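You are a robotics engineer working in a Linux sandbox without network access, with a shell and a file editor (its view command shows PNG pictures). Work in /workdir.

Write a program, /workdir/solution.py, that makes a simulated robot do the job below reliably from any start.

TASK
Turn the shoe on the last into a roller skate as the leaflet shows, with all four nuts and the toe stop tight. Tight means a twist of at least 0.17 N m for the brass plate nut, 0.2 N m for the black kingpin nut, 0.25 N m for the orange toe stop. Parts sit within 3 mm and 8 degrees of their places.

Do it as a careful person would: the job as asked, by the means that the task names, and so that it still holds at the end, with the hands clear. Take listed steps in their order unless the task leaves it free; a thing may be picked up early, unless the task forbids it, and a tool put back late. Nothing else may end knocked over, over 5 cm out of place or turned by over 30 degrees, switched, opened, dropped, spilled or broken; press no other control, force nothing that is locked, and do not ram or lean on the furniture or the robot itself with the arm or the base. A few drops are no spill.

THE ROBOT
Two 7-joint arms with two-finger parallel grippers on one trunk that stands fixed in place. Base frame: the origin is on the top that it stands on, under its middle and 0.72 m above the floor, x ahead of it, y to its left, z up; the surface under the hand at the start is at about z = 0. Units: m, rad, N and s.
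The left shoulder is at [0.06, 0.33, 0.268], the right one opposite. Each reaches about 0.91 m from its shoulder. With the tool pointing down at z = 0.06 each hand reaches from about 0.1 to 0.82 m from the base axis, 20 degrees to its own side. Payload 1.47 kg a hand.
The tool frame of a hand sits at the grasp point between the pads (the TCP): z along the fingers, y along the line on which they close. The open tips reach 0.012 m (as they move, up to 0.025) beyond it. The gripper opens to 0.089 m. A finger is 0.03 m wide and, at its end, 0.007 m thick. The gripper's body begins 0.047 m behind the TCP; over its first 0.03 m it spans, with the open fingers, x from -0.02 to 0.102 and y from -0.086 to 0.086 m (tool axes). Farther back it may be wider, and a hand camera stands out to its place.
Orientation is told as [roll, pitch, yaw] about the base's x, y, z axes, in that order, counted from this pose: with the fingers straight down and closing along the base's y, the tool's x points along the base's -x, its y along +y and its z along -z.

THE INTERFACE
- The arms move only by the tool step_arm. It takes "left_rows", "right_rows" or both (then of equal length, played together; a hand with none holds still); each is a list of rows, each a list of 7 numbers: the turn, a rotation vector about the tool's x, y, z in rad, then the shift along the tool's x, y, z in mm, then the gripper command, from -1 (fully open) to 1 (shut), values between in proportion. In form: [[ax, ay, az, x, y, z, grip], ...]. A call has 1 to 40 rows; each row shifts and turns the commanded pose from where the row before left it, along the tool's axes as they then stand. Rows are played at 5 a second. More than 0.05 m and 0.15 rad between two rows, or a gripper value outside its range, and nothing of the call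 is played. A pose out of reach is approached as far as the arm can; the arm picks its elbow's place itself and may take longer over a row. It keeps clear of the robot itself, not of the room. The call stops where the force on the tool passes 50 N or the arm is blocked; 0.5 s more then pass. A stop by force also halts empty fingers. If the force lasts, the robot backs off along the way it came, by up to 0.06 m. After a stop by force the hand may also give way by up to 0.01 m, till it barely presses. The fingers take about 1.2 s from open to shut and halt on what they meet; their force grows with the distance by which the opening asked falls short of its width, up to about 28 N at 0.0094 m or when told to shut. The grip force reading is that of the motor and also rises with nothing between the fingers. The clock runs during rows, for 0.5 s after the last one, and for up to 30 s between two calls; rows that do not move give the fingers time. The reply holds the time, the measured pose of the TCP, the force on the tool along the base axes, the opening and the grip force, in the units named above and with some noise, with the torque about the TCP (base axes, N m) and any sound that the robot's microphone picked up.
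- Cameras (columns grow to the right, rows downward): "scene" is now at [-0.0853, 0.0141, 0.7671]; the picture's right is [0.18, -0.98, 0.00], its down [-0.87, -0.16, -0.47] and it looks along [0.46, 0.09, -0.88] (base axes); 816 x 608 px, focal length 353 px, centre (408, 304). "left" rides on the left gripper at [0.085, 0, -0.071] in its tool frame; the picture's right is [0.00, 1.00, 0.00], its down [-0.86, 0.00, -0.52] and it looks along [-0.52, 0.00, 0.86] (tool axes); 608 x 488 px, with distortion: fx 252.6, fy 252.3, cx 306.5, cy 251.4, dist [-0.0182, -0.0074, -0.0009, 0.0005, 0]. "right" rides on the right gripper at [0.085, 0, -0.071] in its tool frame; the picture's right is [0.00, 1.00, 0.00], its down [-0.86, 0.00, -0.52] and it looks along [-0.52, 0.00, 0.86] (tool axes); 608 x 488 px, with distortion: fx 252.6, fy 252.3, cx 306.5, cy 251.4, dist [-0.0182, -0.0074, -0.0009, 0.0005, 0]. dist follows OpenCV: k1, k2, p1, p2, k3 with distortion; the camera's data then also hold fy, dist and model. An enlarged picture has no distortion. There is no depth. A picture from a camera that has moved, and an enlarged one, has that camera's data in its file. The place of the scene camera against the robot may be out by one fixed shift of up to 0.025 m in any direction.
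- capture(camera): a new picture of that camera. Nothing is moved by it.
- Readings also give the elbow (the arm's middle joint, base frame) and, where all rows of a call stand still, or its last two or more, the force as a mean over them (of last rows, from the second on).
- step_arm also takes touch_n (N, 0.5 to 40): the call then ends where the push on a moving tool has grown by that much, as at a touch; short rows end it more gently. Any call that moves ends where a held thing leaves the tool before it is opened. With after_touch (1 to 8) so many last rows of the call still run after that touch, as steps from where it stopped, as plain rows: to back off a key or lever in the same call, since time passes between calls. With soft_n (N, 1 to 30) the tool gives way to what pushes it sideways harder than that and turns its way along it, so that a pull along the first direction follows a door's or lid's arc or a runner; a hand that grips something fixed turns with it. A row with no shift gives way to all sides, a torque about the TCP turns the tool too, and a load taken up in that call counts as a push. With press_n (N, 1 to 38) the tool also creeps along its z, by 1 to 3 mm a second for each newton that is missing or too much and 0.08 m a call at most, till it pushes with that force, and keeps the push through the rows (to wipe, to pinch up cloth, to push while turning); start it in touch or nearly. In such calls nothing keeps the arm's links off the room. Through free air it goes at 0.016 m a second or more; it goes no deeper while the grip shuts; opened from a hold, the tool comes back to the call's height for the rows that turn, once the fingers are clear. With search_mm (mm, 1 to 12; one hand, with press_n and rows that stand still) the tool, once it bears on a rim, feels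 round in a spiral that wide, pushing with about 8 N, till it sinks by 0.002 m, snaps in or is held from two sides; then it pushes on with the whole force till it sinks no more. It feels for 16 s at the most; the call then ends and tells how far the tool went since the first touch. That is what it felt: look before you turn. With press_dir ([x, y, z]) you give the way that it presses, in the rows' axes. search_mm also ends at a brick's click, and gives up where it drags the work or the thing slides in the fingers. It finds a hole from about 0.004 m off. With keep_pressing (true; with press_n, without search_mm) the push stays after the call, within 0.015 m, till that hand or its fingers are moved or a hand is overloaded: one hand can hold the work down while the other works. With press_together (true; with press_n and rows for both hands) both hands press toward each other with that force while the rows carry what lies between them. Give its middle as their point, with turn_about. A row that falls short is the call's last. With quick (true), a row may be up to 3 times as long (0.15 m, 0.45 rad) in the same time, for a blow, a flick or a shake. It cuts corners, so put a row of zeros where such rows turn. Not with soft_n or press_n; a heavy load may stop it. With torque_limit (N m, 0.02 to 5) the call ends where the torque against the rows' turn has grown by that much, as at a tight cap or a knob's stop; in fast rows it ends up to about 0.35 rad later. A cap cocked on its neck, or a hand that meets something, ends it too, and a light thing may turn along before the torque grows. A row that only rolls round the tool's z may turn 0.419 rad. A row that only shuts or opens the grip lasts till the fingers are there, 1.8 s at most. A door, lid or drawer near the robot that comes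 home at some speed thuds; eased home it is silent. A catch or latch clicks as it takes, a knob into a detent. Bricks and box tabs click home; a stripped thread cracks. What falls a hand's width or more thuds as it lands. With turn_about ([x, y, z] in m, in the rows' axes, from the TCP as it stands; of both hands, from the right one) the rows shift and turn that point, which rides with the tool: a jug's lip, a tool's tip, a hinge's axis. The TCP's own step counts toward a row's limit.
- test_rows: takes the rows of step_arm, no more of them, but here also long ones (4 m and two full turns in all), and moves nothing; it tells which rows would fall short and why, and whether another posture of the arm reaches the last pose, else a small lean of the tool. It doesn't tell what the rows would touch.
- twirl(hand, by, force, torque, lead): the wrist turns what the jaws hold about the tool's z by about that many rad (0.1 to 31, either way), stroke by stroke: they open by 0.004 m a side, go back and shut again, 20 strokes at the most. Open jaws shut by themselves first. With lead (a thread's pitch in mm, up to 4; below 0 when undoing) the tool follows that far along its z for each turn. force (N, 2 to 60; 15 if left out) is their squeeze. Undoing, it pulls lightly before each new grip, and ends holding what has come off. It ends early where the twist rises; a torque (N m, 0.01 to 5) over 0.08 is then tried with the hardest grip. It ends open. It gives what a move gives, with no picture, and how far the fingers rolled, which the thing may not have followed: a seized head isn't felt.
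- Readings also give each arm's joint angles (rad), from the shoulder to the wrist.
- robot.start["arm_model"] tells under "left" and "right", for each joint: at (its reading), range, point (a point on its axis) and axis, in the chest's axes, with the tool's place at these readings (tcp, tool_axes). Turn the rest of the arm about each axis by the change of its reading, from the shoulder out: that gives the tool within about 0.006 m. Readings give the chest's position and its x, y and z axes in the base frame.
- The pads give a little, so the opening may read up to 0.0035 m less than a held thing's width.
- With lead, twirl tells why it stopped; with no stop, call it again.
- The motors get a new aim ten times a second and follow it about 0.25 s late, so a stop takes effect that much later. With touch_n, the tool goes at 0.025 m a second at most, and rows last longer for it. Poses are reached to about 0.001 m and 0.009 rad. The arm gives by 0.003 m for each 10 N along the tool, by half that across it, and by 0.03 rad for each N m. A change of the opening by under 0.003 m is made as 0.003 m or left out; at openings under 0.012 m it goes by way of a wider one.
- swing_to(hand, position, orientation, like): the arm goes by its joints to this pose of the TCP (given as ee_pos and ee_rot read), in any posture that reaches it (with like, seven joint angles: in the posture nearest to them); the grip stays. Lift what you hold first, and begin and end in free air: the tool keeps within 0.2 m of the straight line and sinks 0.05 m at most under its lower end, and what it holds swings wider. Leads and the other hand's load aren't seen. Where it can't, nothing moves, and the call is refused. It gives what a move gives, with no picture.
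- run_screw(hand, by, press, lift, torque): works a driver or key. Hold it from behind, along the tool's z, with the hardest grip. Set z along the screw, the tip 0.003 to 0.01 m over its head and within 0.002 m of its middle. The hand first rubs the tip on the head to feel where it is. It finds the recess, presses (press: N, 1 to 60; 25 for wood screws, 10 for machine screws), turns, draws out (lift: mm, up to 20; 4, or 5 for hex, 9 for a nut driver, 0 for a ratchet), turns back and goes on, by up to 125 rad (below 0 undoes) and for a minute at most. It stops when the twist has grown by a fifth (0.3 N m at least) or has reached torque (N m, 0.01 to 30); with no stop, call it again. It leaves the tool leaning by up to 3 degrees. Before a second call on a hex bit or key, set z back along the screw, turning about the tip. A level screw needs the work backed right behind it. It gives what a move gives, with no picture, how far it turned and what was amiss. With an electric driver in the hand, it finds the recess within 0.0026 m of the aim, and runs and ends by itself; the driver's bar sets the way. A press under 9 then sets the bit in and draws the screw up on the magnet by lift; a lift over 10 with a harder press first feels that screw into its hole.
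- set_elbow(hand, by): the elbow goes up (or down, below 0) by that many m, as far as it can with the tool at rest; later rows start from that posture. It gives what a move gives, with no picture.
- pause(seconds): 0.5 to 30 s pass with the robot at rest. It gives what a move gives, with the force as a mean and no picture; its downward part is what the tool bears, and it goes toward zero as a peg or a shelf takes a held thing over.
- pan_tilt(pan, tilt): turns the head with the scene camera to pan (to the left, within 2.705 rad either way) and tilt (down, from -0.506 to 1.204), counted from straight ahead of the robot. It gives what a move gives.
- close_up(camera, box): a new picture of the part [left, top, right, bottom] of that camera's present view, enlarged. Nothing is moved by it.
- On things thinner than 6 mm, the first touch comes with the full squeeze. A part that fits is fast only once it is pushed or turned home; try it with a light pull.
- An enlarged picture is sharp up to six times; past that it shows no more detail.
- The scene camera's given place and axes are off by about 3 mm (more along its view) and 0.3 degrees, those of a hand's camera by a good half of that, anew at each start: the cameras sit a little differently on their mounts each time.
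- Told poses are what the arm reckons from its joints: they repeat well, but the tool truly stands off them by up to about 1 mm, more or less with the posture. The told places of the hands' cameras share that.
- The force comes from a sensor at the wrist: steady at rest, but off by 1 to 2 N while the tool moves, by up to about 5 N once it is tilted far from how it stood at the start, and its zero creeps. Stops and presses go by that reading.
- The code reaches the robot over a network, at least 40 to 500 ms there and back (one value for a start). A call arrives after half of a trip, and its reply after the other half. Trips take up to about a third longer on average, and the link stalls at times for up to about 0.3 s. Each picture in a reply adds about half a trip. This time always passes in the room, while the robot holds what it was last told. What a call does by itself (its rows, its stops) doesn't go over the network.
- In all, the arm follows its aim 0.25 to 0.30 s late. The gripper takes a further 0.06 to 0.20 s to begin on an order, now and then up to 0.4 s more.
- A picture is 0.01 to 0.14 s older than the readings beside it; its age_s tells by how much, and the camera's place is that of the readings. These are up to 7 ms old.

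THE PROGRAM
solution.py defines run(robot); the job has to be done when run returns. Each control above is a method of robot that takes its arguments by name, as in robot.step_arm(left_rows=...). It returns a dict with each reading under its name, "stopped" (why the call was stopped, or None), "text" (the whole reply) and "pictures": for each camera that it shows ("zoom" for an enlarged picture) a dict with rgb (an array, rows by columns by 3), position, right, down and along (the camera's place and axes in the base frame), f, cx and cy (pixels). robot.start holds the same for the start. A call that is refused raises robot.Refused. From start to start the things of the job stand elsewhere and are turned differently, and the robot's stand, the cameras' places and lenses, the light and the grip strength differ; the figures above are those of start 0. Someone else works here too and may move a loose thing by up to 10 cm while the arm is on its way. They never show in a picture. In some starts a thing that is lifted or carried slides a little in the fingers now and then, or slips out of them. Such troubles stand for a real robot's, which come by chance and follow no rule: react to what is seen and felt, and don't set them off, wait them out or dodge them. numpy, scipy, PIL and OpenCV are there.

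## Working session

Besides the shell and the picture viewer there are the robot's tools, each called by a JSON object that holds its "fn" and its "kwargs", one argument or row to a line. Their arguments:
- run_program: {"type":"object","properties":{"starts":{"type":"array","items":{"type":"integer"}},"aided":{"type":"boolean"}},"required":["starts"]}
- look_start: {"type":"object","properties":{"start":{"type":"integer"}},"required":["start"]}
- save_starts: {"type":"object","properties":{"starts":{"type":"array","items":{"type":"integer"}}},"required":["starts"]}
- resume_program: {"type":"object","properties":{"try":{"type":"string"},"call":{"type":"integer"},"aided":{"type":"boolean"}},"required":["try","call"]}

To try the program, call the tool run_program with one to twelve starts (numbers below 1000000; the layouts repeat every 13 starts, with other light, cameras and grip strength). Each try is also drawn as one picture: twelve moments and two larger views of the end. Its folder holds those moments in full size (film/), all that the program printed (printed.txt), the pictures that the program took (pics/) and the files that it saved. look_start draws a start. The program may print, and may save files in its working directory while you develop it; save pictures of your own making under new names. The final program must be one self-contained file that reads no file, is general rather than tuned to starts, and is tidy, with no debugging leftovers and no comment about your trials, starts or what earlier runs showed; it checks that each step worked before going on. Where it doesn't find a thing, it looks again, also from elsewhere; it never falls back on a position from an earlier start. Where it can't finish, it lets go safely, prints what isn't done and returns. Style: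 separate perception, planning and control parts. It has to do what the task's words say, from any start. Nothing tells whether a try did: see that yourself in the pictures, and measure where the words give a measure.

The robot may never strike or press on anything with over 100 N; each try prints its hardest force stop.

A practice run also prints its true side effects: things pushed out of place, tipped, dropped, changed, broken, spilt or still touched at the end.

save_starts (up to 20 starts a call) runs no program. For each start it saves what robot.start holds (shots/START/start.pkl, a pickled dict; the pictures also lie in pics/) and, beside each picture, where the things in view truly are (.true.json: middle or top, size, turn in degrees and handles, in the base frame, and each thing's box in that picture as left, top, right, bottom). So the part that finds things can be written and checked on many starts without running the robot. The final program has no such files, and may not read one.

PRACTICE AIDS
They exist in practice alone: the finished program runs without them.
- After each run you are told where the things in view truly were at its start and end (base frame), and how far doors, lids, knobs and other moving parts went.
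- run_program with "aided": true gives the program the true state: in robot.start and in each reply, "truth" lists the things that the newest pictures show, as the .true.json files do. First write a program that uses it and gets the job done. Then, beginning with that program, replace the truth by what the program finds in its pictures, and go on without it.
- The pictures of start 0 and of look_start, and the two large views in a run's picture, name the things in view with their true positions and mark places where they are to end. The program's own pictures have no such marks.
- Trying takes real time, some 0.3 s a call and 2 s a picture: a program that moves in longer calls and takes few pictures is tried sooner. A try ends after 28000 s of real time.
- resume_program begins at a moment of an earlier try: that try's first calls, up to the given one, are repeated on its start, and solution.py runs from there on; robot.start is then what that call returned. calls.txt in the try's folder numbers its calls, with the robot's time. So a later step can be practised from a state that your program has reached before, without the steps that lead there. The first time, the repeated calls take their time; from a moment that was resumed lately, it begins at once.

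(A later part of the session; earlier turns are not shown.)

```bash
cd /workdir; ls; wc -l src/*.py; cat dev/build.sh
```

```text
dev
pics
runs
shots
solution.py
src
start0
  275 src/a_geometry.py
  181 src/b_kit.py
  170 src/c1_fitting.py
  312 src/c2_finding.py
  200 src/d_motion.py
  178 src/e_grasping.py
  186 src/f_arm.py
  195 src/g_looking.py
  303 src/h_handling.py
 2000 total
#!/bin/bash
# build.sh [extra files...]: solution.py = src/* (+ dev extras)
cd /workdir; cat src/*.py "$@" > solution.py; python3 -m pyflakes solution.py 2>/dev/null; python3 -c "import ast;ast.parse(open('solution.py').read())"; wc -l solution.py
```

```bash
cd /workdir; cat src/h_handling.py
```

```text
# =================================================================================================
# Control: taking, placing and screwing
# =================================================================================================

WRIST_SWEEP = 2.6           # rad either way


def rise(bench):
    """Lifts the hand straight up till it is clear of everything."""
    arm, room = bench.arm, bench.room()
    boxes = hand_boxes(arm.width, arm.load)
    for height in range(0, 150, 10):
        tool = shift(z=height) @ arm.aim
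        if room.clearance(boxes, tool) > 25 and tool[2, 3] > 75:
            break
    if height and arm.move(tool, 20):
        raise Trouble(f"the {arm.side} hand does not come clear")


def plan_grasp(bench, arm, thing, seat, wanted=None):
    return best_grasp(bench.room(arm, thing), thing, seat, bench.scene.place_for(seat), arm.joints, wanted)


def look_closely(bench, arms, thing):
    """Looks at a loose thing and at what lies around it, with the first of some arms that can;
    returns the enlarged picture."""
    for arm in arms:
        bench.use(arm)
        if bench.view(thing.place, 170 if thing.part in RINGS else 210):
            look_round(bench)
            return examine(bench, thing)
    raise Trouble(f"the {thing.part.name} cannot be looked at")


def get_ready(bench, thing, seat):
    """Brings the handier arm in front of a thing, looking at it on the way; returns the grasp."""
    arm = bench.arm_for(thing.place)
    first = look_closely(bench, (arm, bench.other(arm)), thing)
    arm = bench.arm
    grasp = plan_grasp(bench, arm, thing, seat)
    if grasp is None or grasp.cost > 7:
        rival = plan_grasp(bench, bench.other(arm), thing, seat)
        if rival is not None and (grasp is None or rival.cost + 2 < grasp.cost):
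            arm = bench.other(arm)
            first = look_closely(bench, [arm], thing)
            grasp = plan_grasp(bench, arm, thing, seat)
    seen_twice = False
    for _ in range(8):
        if grasp is None:
            break
        arm.grip(grasp.opening)
        way, angle = gap_between(arm.tool, grasp.before)
        in_front = seen_twice and way < 22 and angle < 18
        if in_front and arm.can_reach(grasp.tool):
            return grasp
        if not in_front and arm.go(bench.room(), grasp.ready):
            examine(bench, thing, [first])
            seen_twice = True
        else:
            thing.failed.append(grasp.tool)
        grasp = plan_grasp(bench, arm, thing, seat, grasp.tool)
    raise Trouble(f"there is no way to take the {thing.part.name}")


def close_on(arm, tool, load):
    """Goes straight in to a tool pose and shuts the jaws on a part."""
    part, opening = load.part, arm.opening
    stopped = arm.move(tool @ shift(z=-45), 25) or arm.settle(tool @ shift(z=-14))
    stopped = stopped or arm.move(arm.aim @ shift(z=carry(inverse(arm.tool), place_of(tool))[2]), 3, touch_n=4)
    if stopped and gap_between(arm.tool, tool)[0] > 2.5:
        raise Trouble(f"the fingers met something on their way to the {part.name}")
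    if stopped:
        arm.move(arm.aim @ shift(z=-0.7))
    arm.grip(0)
    if not -2.5 < arm.width - load.width < 3.2:
        arm.grip(opening)
        raise Trouble(f"the jaws did not get the {part.name}")
    miss = carry(inverse(arm.tool), place_of(tool)) * (1, 0, 1)
    arm.load = Thing(part, shift(*miss) @ load.pose)


def take(bench, seat):
    """Picks up a part for a seat."""
    scene, part = bench.scene, seat.part
    if scene.missing(part):
        search(bench, [part])
    if not scene.lying(part):
        raise Trouble(f"no {part.name} is to be found")
    thing = min(scene.lying(part), key=lambda thing: (thing.setbacks, -thing.quality))
    thing.setbacks += 1                     # it counts only if the thing is left lying
    grasp = get_ready(bench, thing, seat)
    arm = bench.arm
    try:
        close_on(arm, grasp.tool, grasp.load)
    except Trouble:
        thing.failed.append(grasp.tool)
        arm.move(grasp.before, 20)
        raise
    scene.loose.remove(thing)
    if arm.move(shift(z=15) @ arm.aim, 8, touch_n=15) or arm.move(grasp.after, 20):
        raise Trouble(f"the {part.name} does not come away")


def put_down(bench):
    """Lays what the hand holds on a free spot of the board."""
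    arm, room = bench.arm, bench.room()
    for tool, posture in itertools.islice(put_downs(room, arm.load, place_of(arm.tool)), 12):
        if arm.go(room, posture) and arm.can_reach(tool):
            arm.move(shift(z=14) @ tool, 10, touch_n=7) or arm.move(shift(z=-2) @ tool, 3, touch_n=4)
            bench.scene.add(Thing(arm.load.part, arm.tool @ arm.load.pose))
            arm.let_go(2 * RELEASE)
            arm.move(arm.aim @ shift(z=-50), 15)
            return
    raise Trouble(f"there is no place for the {arm.load.part.name}")


def bring_over(bench, seat):
    """Carries the load above its pin; returns the tool pose at which it will come to rest on it, or
    None if it cannot go on as it is held."""
    arm, room, place = bench.arm, bench.room(), bench.scene.place_for(seat)
    for looked in (False, True, True):
        for tool, posture in itertools.islice(seatings(room, seat, place, arm.load, arm.joints), 4):
            way, angle = gap_between(arm.tool, hover_over(tool, arm.load))
            if looked and way < 30 and angle < 25:
                return tool
            if arm.go(room, posture):
                look_at_load(bench)
                break
        else:
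            break
    return None


def lower(arm, seat, tool):
    """Lowers the load down its pin, feeling for the hole where it meets a rim.

    A nut stops so little below the tip of its pin that it is always tried sideways.  One that
    sinks past its thread is upside down.
    """
    def left():
        return arm.tool[2, 3] - tool[2, 3]

    part, held = seat.part, False
    for _ in range(3):
        arm.move(shift(z=-left() - 4.5) @ arm.aim, 3, touch_n=4)
        if left() > 2.5 or (part.twist and left() > -3.3):
            felt = arm.play([arm.row()] * 5, press_n=6, search_mm=4, press_dir=(-arm.tool[2, :3]).tolist())
            held = "held from two sides" in (felt or "")
        if left() <= -3.3:
            if part.twist:
                arm.load = Thing(part, arm.load.pose @ turn(X, 180))
            raise Trouble(f"the {part.name} does not come to rest where it should")
        if left() <= 2.5 and (held or not part.twist):
            return
    if part.twist or left() > seat.entry - 6:
        raise Trouble(f"the {part.name} does not go on its pin")


def put_on(bench, seat):
    """Puts the load on its pin and lets go; False if it cannot go on as it is held."""
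    arm, tool = bench.arm, bring_over(bench, seat)
    if tool is None:
        return False
    above = shift(z=seat.entry - seat.landing + 6) @ tool
    if sum(gap_between(arm.aim, hover_over(tool, arm.load))) > 6:
        arm.move(hover_over(tool, arm.load), 15)
    if arm.settle(above):
        raise Trouble(f"the {seat.part.name} met something above its pin")
    lower(arm, seat, tool)
    arm.let_go()
    return True


def take_hold_on_pin(bench, seat, height):
    """Grips a part that sits on its pin at a height; returns the tool pose at which it is seated."""
    arm, room, place = bench.arm, bench.room(), bench.scene.place_for(seat)
    arm.grip(seat.part.width + RELEASE)
    for _, hold in sorted(holds(seat.part), key=lambda choice: choice[0])[:4]:
        load = Thing(seat.part, inverse(hold))
        for tool, posture in itertools.islice(seatings(room, seat, place, load, arm.joints), 2):
            if arm.go(room, posture):
                close_on(arm, shift(z=height - seat.landing) @ tool, load)
                return tool
    raise Trouble(f"the {seat.name} is out of reach")


def screw_down(bench, seat):
    """Turns the nut that the open jaws stand around, stroke by stroke, till it is tight."""
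    arm, part = bench.arm, seat.part
    axis = bench.scene.skate @ shift(seat.pose[0, 3], 0, seat.tips + finger_reach(part.width))

    def stroke(angle, pitch, step):
        count = max(1, int(np.ceil(abs(angle) / step)))
        return [arm.row(shift(z=pitch * angle / count / (2 * np.pi)) @ spin(angle / count * Z))] * count

    def take_anew(roll):
        arm.grip(part.width + 5)
        centred = axis @ turn(Z, heading_of(inverse(axis) @ arm.aim @ DOWN)) @ DOWN
        rows = arm.rows_to(centred, 5) + stroke(min(roll - arm.roll, 0), 0, 0.41)
        if arm.play(rows):
            raise Trouble(f"the fingers met something beside the {seat.name}")
        arm.grip(0)
        if abs(arm.width - part.width) > 2.5:
            arm.grip(part.width + 5)
            raise Trouble(f"the {seat.name} is not between the jaws")

    twist, snug = 1.35 * part.twist, False
    for _ in range(20):
        take_anew(1.0 if snug else -WRIST_SWEEP)
        if not snug:
            snug = "torque" in (arm.play(stroke(WRIST_SWEEP - arm.roll, 1.2 * PITCH, 0.41), torque_limit=0.1) or "")
        elif "torque" in (arm.play(stroke(1.2, 0, 0.04), torque_limit=twist) or ""):
            arm.grip(part.width + 5)
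            return
        else:
            twist, snug = max(twist - 0.015, 1.15 * part.twist), False
    arm.grip(part.width + 5)
    raise Trouble(f"the {seat.name} does not get tight")


# =================================================================================================
# Control: the job
# =================================================================================================

def free_hand(bench):
    """Brings the hand clear and lays down what it holds."""
    rise(bench)
    if bench.arm.load is not None:
        put_down(bench)


def attempt(bench, seat, height):
    """Fits a loose part or, if it is on its pin at some height already, finishes it there; False if
    the part has to be laid down and taken anew."""
    free_hand(bench)
    if height is None:
        take(bench, seat)
        if not put_on(bench, seat):
            return False
    else:
        tool = take_hold_on_pin(bench, seat, height)
        if height > seat.landing + 1:
            lower(bench.arm, seat, tool)
        bench.arm.let_go()
    if seat.part.twist:
        screw_down(bench, seat)
    return True


def do_step(bench, seat):
    """Does one step of the leaflet and makes sure of it."""
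    scene, part = bench.scene, seat.part
    height, troubles = None, 0
    for _ in range(14):
        try:
            finished = attempt(bench, seat, height)
            free_hand(bench)
            if not finished:
                continue
            height = height_on_pin(bench, seat, 0.3)
            if height is not None and height < 2.5:
                scene.fitted.append(seat)
                return
            raise Trouble(f"the {part.name} is not seen in its place")
        except Trouble as trouble:
            print(f"{seat.name}: {trouble}")
            troubles += 1
        if troubles > 6:
            break
        try:
            free_hand(bench)
            if scene.fitted:
                measure_plate(bench)
            height = height_on_pin(bench, seat, 0.45) if scene.missing(part) else None
        except Trouble as trouble:
            print(f"{seat.name}: {trouble}")
    raise Trouble(f"the {seat.name} could not be fitted")


def run(robot):
    bench = None
    try:
        bench = Bench(robot)
        for arm in bench.arms[::-1]:
            measure_shoe(bench, arm)
            arm.grip(36)
        search(bench, (*LARGE, *RINGS))
        for seat in LEAFLET:
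            do_step(bench, seat)
            if seat.part in (PLATE, BRASS, BLACK):
                measure_plate(bench)
            print(f"{seat.name}: done")
    except (Trouble, robot.Refused) as trouble:
        print(f"Stopped: {trouble}.")
        print("Not done: " + ", ".join(seat.name for seat in LEAFLET[len(bench.scene.fitted) if bench else 0:]) + ".")
    if bench is not None and bench.arm is not None:
        try:
            free_hand(bench)
            bench.park(bench.arm)
        except (Trouble, robot.Refused) as trouble:
            print(f"The hand is not clear: {trouble}.")
```

```bash
cd /workdir; cat src/f_arm.py src/g_looking.py
```

```text
# =================================================================================================
# Control: the arms
# =================================================================================================

class Arm:
    """Moves one arm and reads it, in mm and in poses."""

    def __init__(self, robot, side):
        self.robot, self.side, self.reply = robot, side, robot.start
        chest = shift(*(1000 * np.array(robot.start["chest position"])))
        chest[:3, :3] = np.array(robot.start["chest axes"]).T
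        self.kinematics = Kinematics(robot.start["arm_model"][side], chest)
        self.parked = parked_shape(self.kinematics)
        self.aim = self.tool                    # the commanded pose
        self.opening = self.width               # the commanded opening
        self.load = None                        # what it holds, in the tool's frame
        self.shoe = None                        # where the shoe stands by this arm's reckoning
        self.camera_error = np.zeros(3)         # in the tool's frame
        self.tint = 1.0
        self.lens, self.lens_tool = Picture(robot.start["pictures"][side]), self.tool

    def read(self, name):
        return np.array(self.reply[f"{self.side}_{name}"], float)

    @property
    def tool(self):
        pose = shift(*(1000 * self.read("ee_pos")))
        pose[:3, :3] = Rotation.from_euler("xyz", self.read("ee_rot")).as_matrix()
        return pose @ DOWN

    @property
    def joints(self):
        return self.read("joint angles")

    @property
    def width(self):
        return 1000 * float(self.read("grip_width"))

    @property
    def roll(self):
        """The wrist's angle, counted the way that tightens."""
        return self.kinematics.sense * self.joints[6]

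    def picture(self, screens=(), place=None, reach=None):
        """A picture of the hand's camera: all that it sees, or enlarged around a place."""
        if place is None:
            data = self.robot.capture(camera=self.side)["pictures"][self.side]
        else:
            corners = place + reach * np.r_[np.eye(3), -np.eye(3)]
            pixels = self.lens.project(carry(self.lens_tool @ inverse(self.tool), corners))
            size = self.lens.size
            half = size / 2 * np.clip((np.ptp(pixels, axis=0) / size).max(), 0.17, 1)
            middle = np.clip((pixels.min(0) + pixels.max(0)) / 2, half, size - half)
            box = [int(value) for value in (*(middle - half), *(middle + half))]
            data = self.robot.close_up(camera=self.side, box=box)["pictures"]["zoom"]
        hand = hand_shape(round(self.width), round(self.width)), self.tool
        return Picture(data, self.tool[:3, :3] @ self.camera_error, self.tint, [hand, *screens])

    def check_load(self):
        if self.load is not None and self.width < self.load.width - 5:
            part, self.load = self.load.part, None
            raise Trouble(f"the {part.name} left the fingers")

    def row(self, change=np.eye(4)):
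        grip = np.clip(1 - 2 * self.opening / WIDEST_OPENING, -1, 1)
        return [float(value) for value in (*rotation_vector(change), *change[:3, 3], grip)]

    def rows_to(self, goal, step=35.0, turning=0.13):
        """Rows for a straight move from the commanded pose."""
        vector = rotation_vector(inverse(self.aim) @ goal)
        count = max(1, int(np.ceil(max(gap_between(self.aim, goal)[0] / step, length(vector) / turning))))
        poses = [moved_to(self.aim @ spin(share * vector), self.aim[:3, 3] + share * (goal - self.aim)[:3, 3])
                 for share in np.linspace(0, 1, count + 1)]
        return [self.row(inverse(a) @ b) for a, b in zip(poses, poses[1:])]

    def play(self, rows, **options):
        """Plays rows and returns why they were stopped, or None."""
        for first in range(0, len(rows), 40):
            batch = rows[first:first + 40]
            self.reply = self.robot.step_arm(**{f"{self.side}_rows": batch}, **options)
            for row in batch:
                self.aim = self.aim @ shift(*row[3:6]) @ spin(row[:3])
            if self.reply["stopped"] or "press_n" in options:
                self.aim = self.tool
            self.check_load()
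            if self.reply["stopped"]:
                return self.reply["stopped"]
        return None

    def move(self, goal, step=35.0, **options):
        return self.play(self.rows_to(goal, step), **options)

    def can_reach(self, goal):
        return "fall short" not in self.robot.test_rows(**{f"{self.side}_rows": self.rows_to(goal)})["text"]

    def settle(self, goal, within=0.7):
        """Moves to a pose and takes out what the arm's friction leaves of the way."""
        stopped = self.move(goal, 10, touch_n=7)
        for _ in range(3):
            error = (goal - self.tool)[:3, 3]
            if stopped or length(np.cross(error, goal[:3, 2])) < within:
                break
            stopped = self.move(shift(*(0.7 * error)) @ self.aim, touch_n=7)
        return stopped

    def grip(self, opening):
        if abs(opening - self.opening) > 0.5:
            self.opening = opening
            self.play([self.row()])

    def let_go(self, play=RELEASE):
        load, self.load = self.load, None
        self.grip(load.width + play)

    def swing(self, joints):
        """Goes to a posture by the joints; False if the robot will not, or takes another one."""
        goal = self.kinematics.forward(joints)[0]
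        orientation = Rotation.from_matrix((goal @ DOWN)[:3, :3]).as_euler("xyz")
        try:
            self.reply = self.robot.swing_to(hand=self.side, position=(place_of(goal) / 1000).tolist(),
                                             orientation=orientation.tolist(), like=joints.tolist())
        except self.robot.Refused:
            return False
        self.aim = self.tool if self.reply["stopped"] else goal
        self.check_load()
        if self.reply["stopped"]:
            raise Trouble(f"the {self.side} arm was stopped on its way")
        if np.abs(self.joints - joints).max() > 0.7:
            self.move(shift(z=max(TRAVEL_HEIGHT + 100 - self.aim[2, 3], 0)) @ self.aim, 25)
            return False
        return True

    def go(self, room, posture):
        """Goes to a posture by a clear route; False if there is none."""
        for skipped in range(3):
            ways = routes(room, self.joints, posture, hand_boxes(self.width, self.load))
            route = next(itertools.islice(ways, skipped, None), None)
            if route is None or all(self.swing(via) for via in route):
                return route is not None
        return False


class Bench:
    """The two arms, of which one works while the other stands aside, and the scene before them."""

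    def __init__(self, robot):
        self.robot = robot
        self.arms = [Arm(robot, side) for side in ("left", "right")]
        self.arm = None
        self.scene = Scene(find_shoe(robot), [arm.kinematics.shoulder for arm in self.arms])
        self.dismissed = []                 # places that looked like a part and were none

    def room(self, arm=None, without=None):
        arm = arm or self.arm
        solids = self.scene.solids([thing for thing in self.scene.loose if thing is not without])
        return Room(arm.kinematics, self.scene.ground, [*solids, (self.other(arm).parked, np.eye(4))])

    def park(self, arm):
        posture = parking(arm.kinematics)
        if travel_time(arm.joints, posture) > 0.2 and not arm.go(self.room(arm), posture):
            raise Trouble(f"the {arm.side} arm finds no way out")

    def use(self, arm):
        if arm is not self.arm:
            self.park(self.other(arm))
            self.arm = arm
            self.scene.shoe = self.scene.shoe if arm.shoe is None else arm.shoe

    def other(self, arm):
        return self.arms[arm is self.arms[0]]

    def arm_for(self, place):
        return min(self.arms, key=lambda arm: abs(place[1] - arm.kinematics.shoulder[1]) - 150 * (arm is self.arm))

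    def view(self, target, height):
        """Brings the camera above a target; False if it cannot get there."""
        room, arm = self.room(), self.arm
        postures = viewpoints(room, arm.joints, target, height, hand_boxes(arm.width, arm.load))
        return any(arm.go(room, posture) for posture in itertools.islice(postures, 8))

    def close_up(self, place, part):
        """An enlarged picture of a part at a place."""
        large = [thing for thing in self.scene.loose if thing.part in LARGE and length(thing.place - place) > 25]
        return self.arm.picture(self.scene.solids(large), place, part.size + 22)


# =================================================================================================
# Control: looking
# =================================================================================================

TABLE_MIDDLE = np.array([300.0, 0.0, 0.0])


def find_shoe(robot):
    """The shoe's rough pose, from the first pictures or else by turning the head."""
    def pictures():
        yield from (robot.start["pictures"][camera] for camera in ("left", "right", "scene"))
        for pan, tilt in itertools.product((0.0, 0.5, -0.5), (1.15, 0.85)):
            robot.pan_tilt(pan=pan, tilt=tilt)
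            yield robot.capture(camera="scene")["pictures"]["scene"]

    for data in pictures():
        fit = find_sole(Picture(data), TABLE_MIDDLE, 220)
        if fit.quality > 0.6:
            return fit.pose
    raise Trouble("the shoe is not to be seen")


def views_around(bench, tool, yaws):
    """Takes the tool to a pose in the skate's frame, turned by each of some yaws; yields at each."""
    arm, room = bench.arm, bench.room()
    postures = [room.reach(bench.scene.skate @ tool @ turn(Z, yaw) @ DOWN) for yaw in yaws]
    postures = sorted((posture for posture in postures if posture is not None), key=lambda posture: posture[6])
    if postures and abs(postures[-1][6] - arm.joints[6]) < abs(postures[0][6] - arm.joints[6]):
        postures.reverse()
    yield from (posture for posture in postures if arm.go(room, posture))


def measure_shoe(bench, arm):
    """Finds the studs from four sides, which also tells how the camera sits on the hand."""
    scene = bench.scene
    bench.use(arm)
    for first_yaw in (0, 30, 60):
        if not bench.view(place_of(scene.shoe), 240 + first_yaw):
            continue
        arm.tint = 1.0
        picture = arm.picture(scene.solids([]))
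        tint = board_tint(picture, scene.ground)
        arm.tint = 1.0 if tint is None else tint
        picture.screens = picture.screens[:1]
        sole = find_sole(picture, place_of(scene.shoe), 45)
        if sole.quality > 0.5 and bench.other(arm).shoe is None:
            scene.shoe = sole.pose
        sightings = []
        for _ in views_around(bench, shift(z=75), range(first_yaw, 360, 90)):
            studs = find_studs(arm.picture([], carry(scene.shoe, 9 * Z), 40), scene.shoe)
            if studs.quality > 0.45:
                sightings.append((arm.tool, studs.pose))
        if len(sightings) >= 3:
            shoe, camera_error, disagreement = calibrate(sightings)
            if disagreement < 1.3:
                scene.shoe = arm.shoe = shoe
                arm.camera_error = camera_error
                return
    raise Trouble(f"the {arm.side} camera does not make out the studs")


def measure_plate(bench):
    """Finds the plate on the sole: its holes have play, and the shoe can creep over the board."""
    scene = bench.scene
    for yaws, reach in (((90, 270), 0), ((60, 240), 20), ((120, 300), 60)):
        others = [(seat.part.shape, scene.place_for(seat)) for seat in scene.fitted[1:]]
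        pictures = [bench.arm.picture(others) for _ in views_around(bench, shift(22, 0, 110 + reach), yaws)]
        start = scene.skate
        if reach and pictures:
            poses = [start @ turn(Z, yaw) for yaw in np.arange(-reach / 2, reach / 2 + 1, 2)]
            start = search_shape(PLATE.shape, poses, pictures[-1], reach, 1.2)[0].pose
        fit = fit_shape(PLATE.shape, start, pictures, (2.5, 2.5, 0.5, 0.3, 0.3, 2), 2.5)
        if fit.quality > 0.4:
            plate = inverse(scene.shoe) @ fit.pose
            scene.plate = shift(*plate[:2, 3]) @ turn(Z, heading_of(plate))
            return
    raise Trouble("the plate is not to be seen on the sole")


def inspect(bench, parts, rough, earlier=()):
    """Takes an enlarged picture of a place; returns which of some parts lies there, and the picture."""
    picture = bench.close_up(place_of(rough), max(parts, key=lambda part: part.size))
    return identify(parts, rough, [*earlier, picture], bench.scene.ground), picture


def recheck(bench, thing, earlier=()):
    """Takes an enlarged picture of a loose thing, corrects or forgets it, and returns the picture."""
    scene = bench.scene
    parts = [part for part in RINGS if scene.wanted(part)] if thing.part in RINGS else [thing.part]
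    found, picture = inspect(bench, parts, thing.rough, earlier)
    if found is not None and found.part is thing.part:
        thing.correct(found)
    else:
        scene.loose.remove(thing)
        if found is not None:
            scene.add(found)
    return picture


def look_round(bench, least=0.11, thorough=False):
    """Takes a picture and brings what is known of the loose parts in it up to date.

    A thorough look takes in the sole as well, and trusts no earlier sighting.
    """
    scene = bench.scene
    picture = bench.arm.picture(scene.solids([]))
    fixed = list(picture.screens)
    views = [view(picture, scene.ground) for view in ((ground_view, sole_view) if thorough else (ground_view,))]

    def plain(place, radius):
        points = place + radius * np.array([X, Y, -X, -Y])
        return in_range(picture, place) and picture.shows(points).all()

    def matches(thing, rough):
        return length(picture.onto_level(thing.place, rough[2, 3]) - place_of(rough)) < 8 + thing.part.size / 4

    for kinds in (*([part] for part in LARGE), RINGS):
        parts = [part for part in kinds if scene.wanted(part)]
        if not parts:
            continue
        if kinds is RINGS:
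            picture.screens += [(thing.part.shape, thing.pose) for thing in scene.loose if thing.part in LARGE]
        hints = [rough for view in views
                 for rough in (find_spots(view, least) if kinds is RINGS else find_patches(parts[0], view))]
        for thing in list(scene.loose):
            if thing in scene.loose and thing.part in parts and plain(thing.place, 0.6 * thing.part.size):
                if thorough or not any(matches(thing, rough) for rough in hints):
                    recheck(bench, thing)
        for rough in hints:
            place = place_of(rough)
            known = any(matches(thing, rough) for thing in scene.loose if thing.part in parts)
            if not known and plain(place, 4) and all(length(place - other) > 9 for other in bench.dismissed):
                found, _ = inspect(bench, parts, rough)
                if found is not None:
                    scene.add(found)
                if found not in scene.loose:
                    bench.dismissed.append(place)
    picture.screens = fixed
    return picture


def search(bench, parts):
    """Looks over the board, then over the sole and the table too, till all of some parts are found."""
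    scene = bench.scene
    for margin, height, least in ((0, 330, 0.11), (100, 260, 0.07), (60, 200, 0.04)):
        bench.dismissed = []
        xs, ys = (spaced(low - margin, high + margin, 30) for low, high in (BOARD_X, BOARD_Y))
        on_sole = [(x, y, 9) for x in spaced(-120, 150, 20) for y in (-32, 32) if margin]
        unseen = carry(scene.shoe, [(x, y, FLOOR + 9) for x in xs for y in ys] + on_sole)
        unseen = unseen[~SHOE.holds(carry(inverse(scene.shoe), unseen)) & ~scene.trunk.holds(unseen)]
        for _ in range(18):
            if not any(scene.missing(part) for part in parts):
                return
            if len(unseen):
                crowd = (length(unseen[:, None] - unseen) < 0.4 * height).sum(1)
                handy = [1 if bench.arm_for(place) is bench.arm else 0.2 for place in unseen]
                target = unseen[np.argmax(crowd * handy / (300 + length(unseen - place_of(bench.arm.tool))))]
                bench.use(bench.arm_for(target))
                if bench.view(target, height):
                    picture = look_round(bench, least, thorough=margin > 0)
                    seen = in_range(picture, unseen) & picture.shows(unseen)
                    unseen = unseen[~(seen & (np.abs(unseen[:, 2] - target[2]) < 50))]
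                unseen = unseen[length(unseen - target) > 45]


def examine(bench, thing, earlier=()):
    """Makes sure of a loose thing by an enlarged picture, and returns the picture."""
    picture = recheck(bench, thing, earlier) if thing in bench.scene.loose else None
    if thing not in bench.scene.loose:
        raise Trouble(f"the {thing.part.name} is no longer where it was seen")
    return picture


def look_at_load(bench):
    arm = bench.arm
    picture = arm.picture([], carry(arm.tool, arm.load.place), arm.load.part.size + 14)
    arm.load = find_in_hand(arm.load, arm.tool, picture)


def height_on_pin(bench, seat, least):
    """How far above its seat the part is seen on its pin, or None if it is not there."""
    scene, arm = bench.scene, bench.arm
    place = scene.place_for(seat)
    over = shift(seat.pose[0, 3], 0, 125)
    at_hand = [None] if length((place_of(arm.tool) - place_of(place))[:2]) < 30 else []
    best = None
    for _ in itertools.chain(at_hand, views_around(bench, over, (0, 180))):
        picture = bench.close_up(place_of(place) + seat.entry / 3 * Z, seat.part)
        found = find_on_pin(seat, place, picture)
        best = found if best is None or found.quality > best.quality else best
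        if best.quality > least + 0.1 and best.place[2] - place[2, 3] < 2.5:
            break
    return best.place[2] - place[2, 3] if best is not None and best.quality > least else None
```

```bash
cd /workdir; cat src/b_kit.py dev/debug.py
```

```text
# =================================================================================================
# The kit: the shapes of the parts, of the shoe on its board and of the hand
# =================================================================================================

@dataclass(frozen=True, eq=False)
class Part:
    name: str
    shape: Shape
    width: float            # where the jaws take it
    colour: tuple           # the ranges of its hue, saturation and value
    bite: float             # how far the fingertips reach past the place where it is taken
    count: int = 2
    twist: float = 0.0      # N m that count as tight

    @cached_property
    def size(self):
        return length(self.shape.skin).max()


def tube(diameter, low, high, frame=np.eye(4), hole=0.0):
    return Lathe([(diameter / 2, low), (diameter / 2, high)], frame, hole / 2)


def pin(diameter, low, high, x):
    radius = diameter / 2
    return Lathe([(radius, low), (radius, high - 2), (radius - 1.2, high)], shift(x))


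def ring(name, diameter, height, hole, colour, bite, **more):
    shape = Shape(tube(diameter, -height / 2, height / 2, hole=hole), step=1.5)
    return Part(name, shape, diameter, colour, bite, **more)


def colour(hue=(-40, 320), saturation=(0, 1), value=(45, 999)):
    return hue, saturation, value


def rounded(x, y, radius):
    """The corners of a rectangle with rounded ends."""
    middles = [(x[1] - radius, y[1] - radius), (x[0] + radius, y[1] - radius),
               (x[0] + radius, y[0] + radius), (x[1] - radius, y[0] + radius)]
    return [np.add(middle, radius * turn(Z, 90 * quarter + angle)[:2, 0])
            for quarter, middle in enumerate(middles) for angle in np.linspace(0, 90, 5)]


# The shoe's frame lies on the sole, midway between its studs, with x towards the toe.  It is the
# frame of the seated plate, too.
STUD_X, KINGPIN_X, CUP_X, TOE_X = 21.0, 58.0, 86.0, 129.0
STUD_TIP, KINGPIN_TIP, TOE_TIP = 18.0, 57.0, 27.0
TABLE_TOP, BOARD_TOP, SOLE_TOP = 0.0, 11.0, 151.0       # in the robot's frame
BOARD_X, BOARD_Y = (-402.0, 434.0), (-199.0, 99.0)

PLATE = Part("plate", Shape(
    Prism(rounded((-102.5, 147.5), (-20, 20), 16), (0, 6)),
    *(tube(6.5, 6, 6.3, shift(side * STUD_X)) for side in (-1, 1)),          # the holes, as marks
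    *(tube(25, 6, 10, shift(side * KINGPIN_X)) for side in (-1, 1)),
    *(pin(8, 10, KINGPIN_TIP, side * KINGPIN_X) for side in (-1, 1)),
    *(tube(17, 6, 18, shift(side * CUP_X), 9) for side in (-1, 1)),
    pin(8, 6, TOE_TIP, TOE_X)), width=40, colour=colour((195, 230), (0.38, 1)), bite=2, count=1)

# A truck's frame lies in the middle of its axle (y), with x towards the eye for the kingpin.
EYE_X, WHEEL_Y, WHEEL_WIDTH, TRUCK_DROOP = 24.5, 47.0, 29.0, 23.0
WHEEL = [(23, -15), (25.9, -12.1), (26.9, -9), (26.9, 9), (25.9, 12.1), (23, 15)]
TRUCK = Part("truck", Shape(
    *(Lathe(WHEEL, shift(y=side * WHEEL_Y) @ turn(X, 90)) for side in (-1, 1)),
    Prism([(7, -6), (7, 4), (4.5, 7), (-4.5, 7), (-7, 4), (-7, -6)], (-30, 30), turn(X, 90)),
    Prism([(-11, -13.5), (11, -13.5), (30, -6), (-30, -6)], (-7, 7), turn(Z, 90) @ turn(X, 90)),
    tube(25, -11.5, -7.3, shift(EYE_X), 9.2)), width=14, colour=colour((40, 75), (0.42, 1)), bite=2.5)

BRASS = ring("brass nut", 20.7, 12, 6.5, colour((37, 80), (0.16, 1)), 3.5, twist=0.17)
RED = ring("red cushion", 23.8, 12, 9.6, colour((-20, 12), (0.35, 1)), 3)
WHITE = ring("white cushion", 21.8, 12, 9.4, colour(saturation=(0, 0.22), value=(110, 999)), 3)
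RETAINER = ring("retainer", 25.6, 5, 9.8, colour(saturation=(0, 0.18), value=(72, 999)), 3.2)
BLACK = ring("black nut", 24.7, 12.6, 8.5, colour(saturation=(0, 0.45), value=(0, 112)), 3.3, twist=0.2)
GREEN = ring("green spacer", 21.6, 10, 9.8, colour((115, 170), (0.28, 1)), 2.5, count=1)
TOE_STOP = Part("toe stop", Shape(tube(25.7, -16, -2.5, hole=8.5), Lathe([(20, -2.5), (21, 11), (17, 14), (8, 16)])),
                width=41.5, colour=colour((13, 32), (0.45, 1)), bite=5, count=1, twist=0.25)
RINGS = (BRASS, RED, WHITE, RETAINER, BLACK, GREEN)
LARGE = (PLATE, TRUCK, TOE_STOP)
ROUND = (TOE_STOP, *RINGS)
PITCH = 1.0                                              # of the threads


@dataclass(frozen=True, eq=False)
class Seat:
    name: str
    part: Part
    pose: np.ndarray        # in the plate's frame
    entry: float            # how far above the seat the part meets the tip of its pin
    landing: float = 0.0    # how far above the seat a nut comes to rest on its thread
    tips: float = 0.0       # the height of the fingertips that screw it down


def both_ends(part, x, z, *more):
    return [Seat(f"{part.name} at the {end}", part, turn(Z, yaw) @ shift(-x, 0, z), *more)
            for end, yaw in (("heel", 0), ("toe", 180))]


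LEAFLET = [Seat("plate", PLATE, np.eye(4), STUD_TIP),
           *both_ends(BRASS, STUD_X, 11.8, 12, 6, 12.8),
           *both_ends(RED, KINGPIN_X, 17.4, 46),
           *both_ends(TRUCK, KINGPIN_X + EYE_X, 36, 33),
           *both_ends(WHITE, KINGPIN_X, 34.1, 29),
           *both_ends(RETAINER, KINGPIN_X, 42.7, 17),
           *both_ends(BLACK, KINGPIN_X, 51.7, 11.5, 8, 49),
           Seat("green spacer", GREEN, shift(TOE_X, 0, 10.8), 21),
           Seat("toe stop", TOE_STOP, shift(TOE_X, 0, 31.5), 11.5, 6, 38)]

STUDS = Shape(*(pin(6, 0, STUD_TIP, side * STUD_X) for side in (-1, 1)), step=1.0)
SOLE_RIM = np.array([(-125, 0), (-121, -15), (-108, -29), (-90, -37), (-10, -37), (10, -39), (50, -48),
                     (80, -49), (110, -46), (135, -35), (149, -20), (153, -6), (147, 10), (128, 33),
                     (110, 45), (75, 50), (0, 42), (-90, 37), (-108, 29), (-121, 15)])
SOLE = Shape(Prism(SOLE_RIM, (-1, 0)), step=5.0)
FLOOR = BOARD_TOP - SOLE_TOP                             # the board's top in the shoe's frame
SHOE = Shape(Prism(SOLE_RIM * (1.05, 1.16), (FLOOR, 0)),
             Prism(rounded((-100, 110), (-63, 63), 25), (FLOOR, FLOOR + 12)), step=3.5)
PEGS = [(-234.5, -5), (-344.5, -5)]
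RESTS = [*(Box((x - 5, x + 5), (-170, -120), (FLOOR, FLOOR + 10)) for x in (-84.5, 105.5)),    # battens
         *(Box((x - 8, x + 8), (-37, -3), (FLOOR, FLOOR + 7.5)) for x in (335, 397))]          # blocks
STANDS = Shape(*RESTS, *(tube(diameter, FLOOR, FLOOR + height, shift(*peg))
                         for peg in PEGS for diameter, height in ((16, 14.5), (7.5, 26))))
DECKS = [Box((-125, 153), (-42, 42), (-1, 0)), Box((-102, 147), (-20, 20), (0, 6))]      # sole, plate
BOARD = Box(BOARD_X, BOARD_Y, (TABLE_TOP - SOLE_TOP, FLOOR))
BOARD_COLOUR = np.array([122.0, 131.0, 127.0])


class Ground:
    """The table with the board on it, placed by the pose of the shoe."""

    def __init__(self, shoe):
        self.shoe, self.back = shoe, inverse(shoe)

    def over(self, box, points, margin=0.0):
        local = carry(self.back, points)[..., :2]
        return ((local > box.low[:2] - margin) & (local < box.high[:2] + margin)).all(-1)

    def level(self, points, margin=0.0, rests=(*RESTS, *DECKS)):
        """The height of the top under each point."""
        levels = np.full(points.shape[:-1], TABLE_TOP)
        for box in (BOARD, *rests):
            top = SOLE_TOP + box.high[2]
            levels[self.over(box, points, margin) & (points[..., 2] > top - 50)] = top
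        return levels

    def outward(self, place):
        """The level direction from the board to a place at or beyond its rim."""
        local = carry(self.back, place)
        return self.shoe[:3, :3] @ unit((local - np.clip(local, BOARD.low + 15, BOARD.high - 15)) * (1, 1, 0))

    def gap(self, shape, pose):
        """How far a shape could sink from a pose."""
        points = carry(pose, shape.skin)
        return (points[:, 2] - self.level(points, -1.5)).min()


CAMERA_PLACE = np.array([85.0, 0.0, -71.0])              # in the tool's frame
WIDEST_OPENING = 89.0


def finger_reach(opening):
    """How far the fingertips stand out beyond the TCP."""
    return np.sqrt(55.0 ** 2 - (opening / 2 - 9) ** 2) - 30.3


@lru_cache(maxsize=None)
def hand_shape(narrow, wide):
    """The room that the hand takes while its opening goes from narrow to wide."""
    tip, root, inner, outer = finger_reach(narrow), finger_reach(wide), narrow / 2, wide / 2
    finger = [((-15.5, 15.5), (inner, outer + 7), (root - 38, tip)),
              ((-8.5, 8.5), (inner, outer + 14), (root - 38, tip - 9)),
              ((-14.5, 14.5), (inner, outer + 16.5), (root - 44, tip - 38)),
              ((-14.5, 14.5), (min(inner, 15), outer + 22), (root - 49, tip - 44)),
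              ((-14.5, 14.5), (min(inner, 10), outer + 34), (-47, tip - 49)),
              ((-8.0, 8.0), (inner, min(outer + 53, 87)), (-90, tip - 59))]
    body = [((-23, 31), (-53, 53), (-90, -46)), ((-38, 38), (-53, 53), (-155, -90)),
            ((-56, -23), (-19, 19), (-122, -78)), ((73, 111), (-22, 22), (-101, -62)),
            ((31, 80), (-8, 8), (-128, -85)), ((-42, 42), (-42, 42), (-290, -155))]
    return Shape(*(Box(x, np.multiply(y, side), z) for x, y, z in finger for side in (-1, 1)),
                 *(Box(*limits) for limits in body))


# ---------------------------------------------------------------- DEV ONLY
import builtins, time, traceback
np.set_printoptions(precision=1, suppress=True, linewidth=200)
LOG = open('log.txt', 'w'); STATE = dict(t=0, n=0, truth=[], bench=None)
def log(*a): builtins.print(f"[{STATE['n']} {STATE['t']:.0f}]", *a, file=LOG, flush=True)
def print(*a):
    log('##', *a)
    if 'done' != str(a[0])[-4:]: builtins.print(f"{STATE['t']:.0f}", *a)
TRUE_NAMES = {'brass nut':'brass plate nut','red cushion':'red truck cushion','white cushion':'white truck cushion','retainer':'cushion retainer','black nut':'black kingpin nut','green spacer':'green toe spacer','toe stop':'orange toe stop','truck':'skate truck','plate':'blue skate plate'}
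def true_of(part, pose):
    c = carry(pose, (22.5, 0, 28.5) if part is PLATE else (5, 0, 0) if part is TRUCK else (0, 0, 0))
    ts = [t for t in STATE['truth'] if t['name'] == TRUE_NAMES[part.name]]
    if not ts: return ''
    t = min(ts, key=lambda t: length(1000 * np.array(t['centre']) - c))
    return f"ERR {c - 1000 * np.array(t['centre'])} true tilt {t['tilt']} yaw {t['yaw']}"
def brief(th): return 'None' if th is None else f"{th.part.name} {th.place} tilt {tilt_of(th.pose):.0f} hd {heading_of(th.pose):.0f} q {th.quality:.2f} {true_of(th.part, th.pose)}"
class Proxy:
    def __init__(s, r): s.r = r; s.start = r.start; s.Refused = r.Refused
    def __getattr__(s, name):
        f = getattr(s.r, name)
        def call(**k):
            STATE['n'] += 1
            try: r = f(**k)
            except s.Refused as e: log('  .', name, 'REFUSED', str(e)[:200]); raise
            if r.get('truth'): STATE['truth'] = r['truth']
            if 't' in r and r['t'] is not None: STATE['t'] = float(r['t'])
            if name in ('step_arm', 'swing_to'):
                side = k.get('hand') or ('left' if 'left_rows' in k else 'right')
                o = {a: (np.round(b, 2) if a != 'press_dir' else '') for a, b in k.items() if a in ('touch_n', 'press_n', 'torque_limit')}
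                extra = [l[:170] for l in r['text'].split('\n') if not l.startswith(('left', 'right', 't:', 'chest', 'head', 'stopped', 'truth')) and l.strip()]
                log('  .', name[:5], side[0], len(k.get(side + '_rows', [])), ' '.join(f'{a[:3]}{b}' for a, b in o.items()), 1000 * np.array(r[side + '_ee_pos']), np.degrees(r[side + '_ee_rot']).round(), 'F', np.array(r[side + '_ft_force']), 'Tz', r[side + '_wrist_torque'][2], 'w', round(1000 * r[side + '_grip_width'], 1), 'j7', round(r[side + '_joint angles'][6], 2), (r['stopped'] or '')[:90].replace('stopped in row', 'STOP').replace('the force on the tool changed by as much as was asked', 'touch'), *extra)
            elif name == 'test_rows':
                if 'every row is in reach' not in r['text']: log('  . test', r['text'][:250])
            else: log('  .', name, k.get('box', ''))
            return r
        return call
def spy(name, show):
    f = globals()[name]
    def g(*a, **k):
        t = time.process_time(); r = f(*a, **k); log(name, show(r, *a), f'cpu {time.process_time() - t:.1f}'); return r
    globals()[name] = g
def rel(a, b):
    d = inverse(a) @ b; return f"{d[:3, 3]} {np.degrees(rotation_vector(d))}"
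spy('identify', lambda r, parts, rough, pics, g: f"{len(parts)} at {place_of(rough)} x{len(pics)} -> {brief(r)}")
spy('find_sole', lambda r, *a: f"{place_of(r.pose)} {heading_of(r.pose):.1f} q {r.quality:.2f}")
spy('find_studs', lambda r, *a: f"{place_of(r.pose)} {heading_of(r.pose):.1f} q {r.quality:.2f}")
spy('calibrate', lambda r, *a: f"{place_of(r[0])} {heading_of(r[0]):.2f} cam {r[1]} dis {r[2]:.2f}")
spy('find_in_hand', lambda r, load, tool, p: f"{r.part.name} was {load.place} now {r.place} change {rel(load.pose, r.pose)} q {r.quality:.2f} {true_of(r.part, tool @ r.pose)}")
spy('find_on_pin', lambda r, seat, place, p: f"{seat.name} {rel(place, r.pose)} q {r.quality:.2f} {true_of(r.part, r.pose)}")
spy('best_grasp', lambda r, room, th, *a: f"{'L' if room.arm.shoulder[1] > 0 else 'R'} {th.part.name} " + ('None' if r is None else f"c {r.cost:.1f} at {place_of(r.tool)} tilt {tilt_of(r.tool @ DOWN):.0f} lean {tilt_of(inverse(r.load.pose) @ DOWN):.0f} held {r.load.place} op {r.opening:.0f}"))
spy('measure_plate', lambda r, b: f"{place_of(b.scene.plate)} {heading_of(b.scene.plate):.2f}")
spy('search', lambda r, b, parts: f"{len(b.scene.loose)} known; missing {[p.name for p in (*LARGE, *RINGS) if b.scene.missing(p)]}")
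spy('lower', lambda r, arm, seat, tool: f"{seat.name} off {place_of(arm.tool) - place_of(tool)}")
_run = run
def run(robot):
    try: _run(Proxy(robot))
    except Exception: log(traceback.format_exc()); builtins.print(traceback.format_exc()[-900:])
    builtins.print('end', STATE['t'], 'cpu', round(time.process_time()))
```

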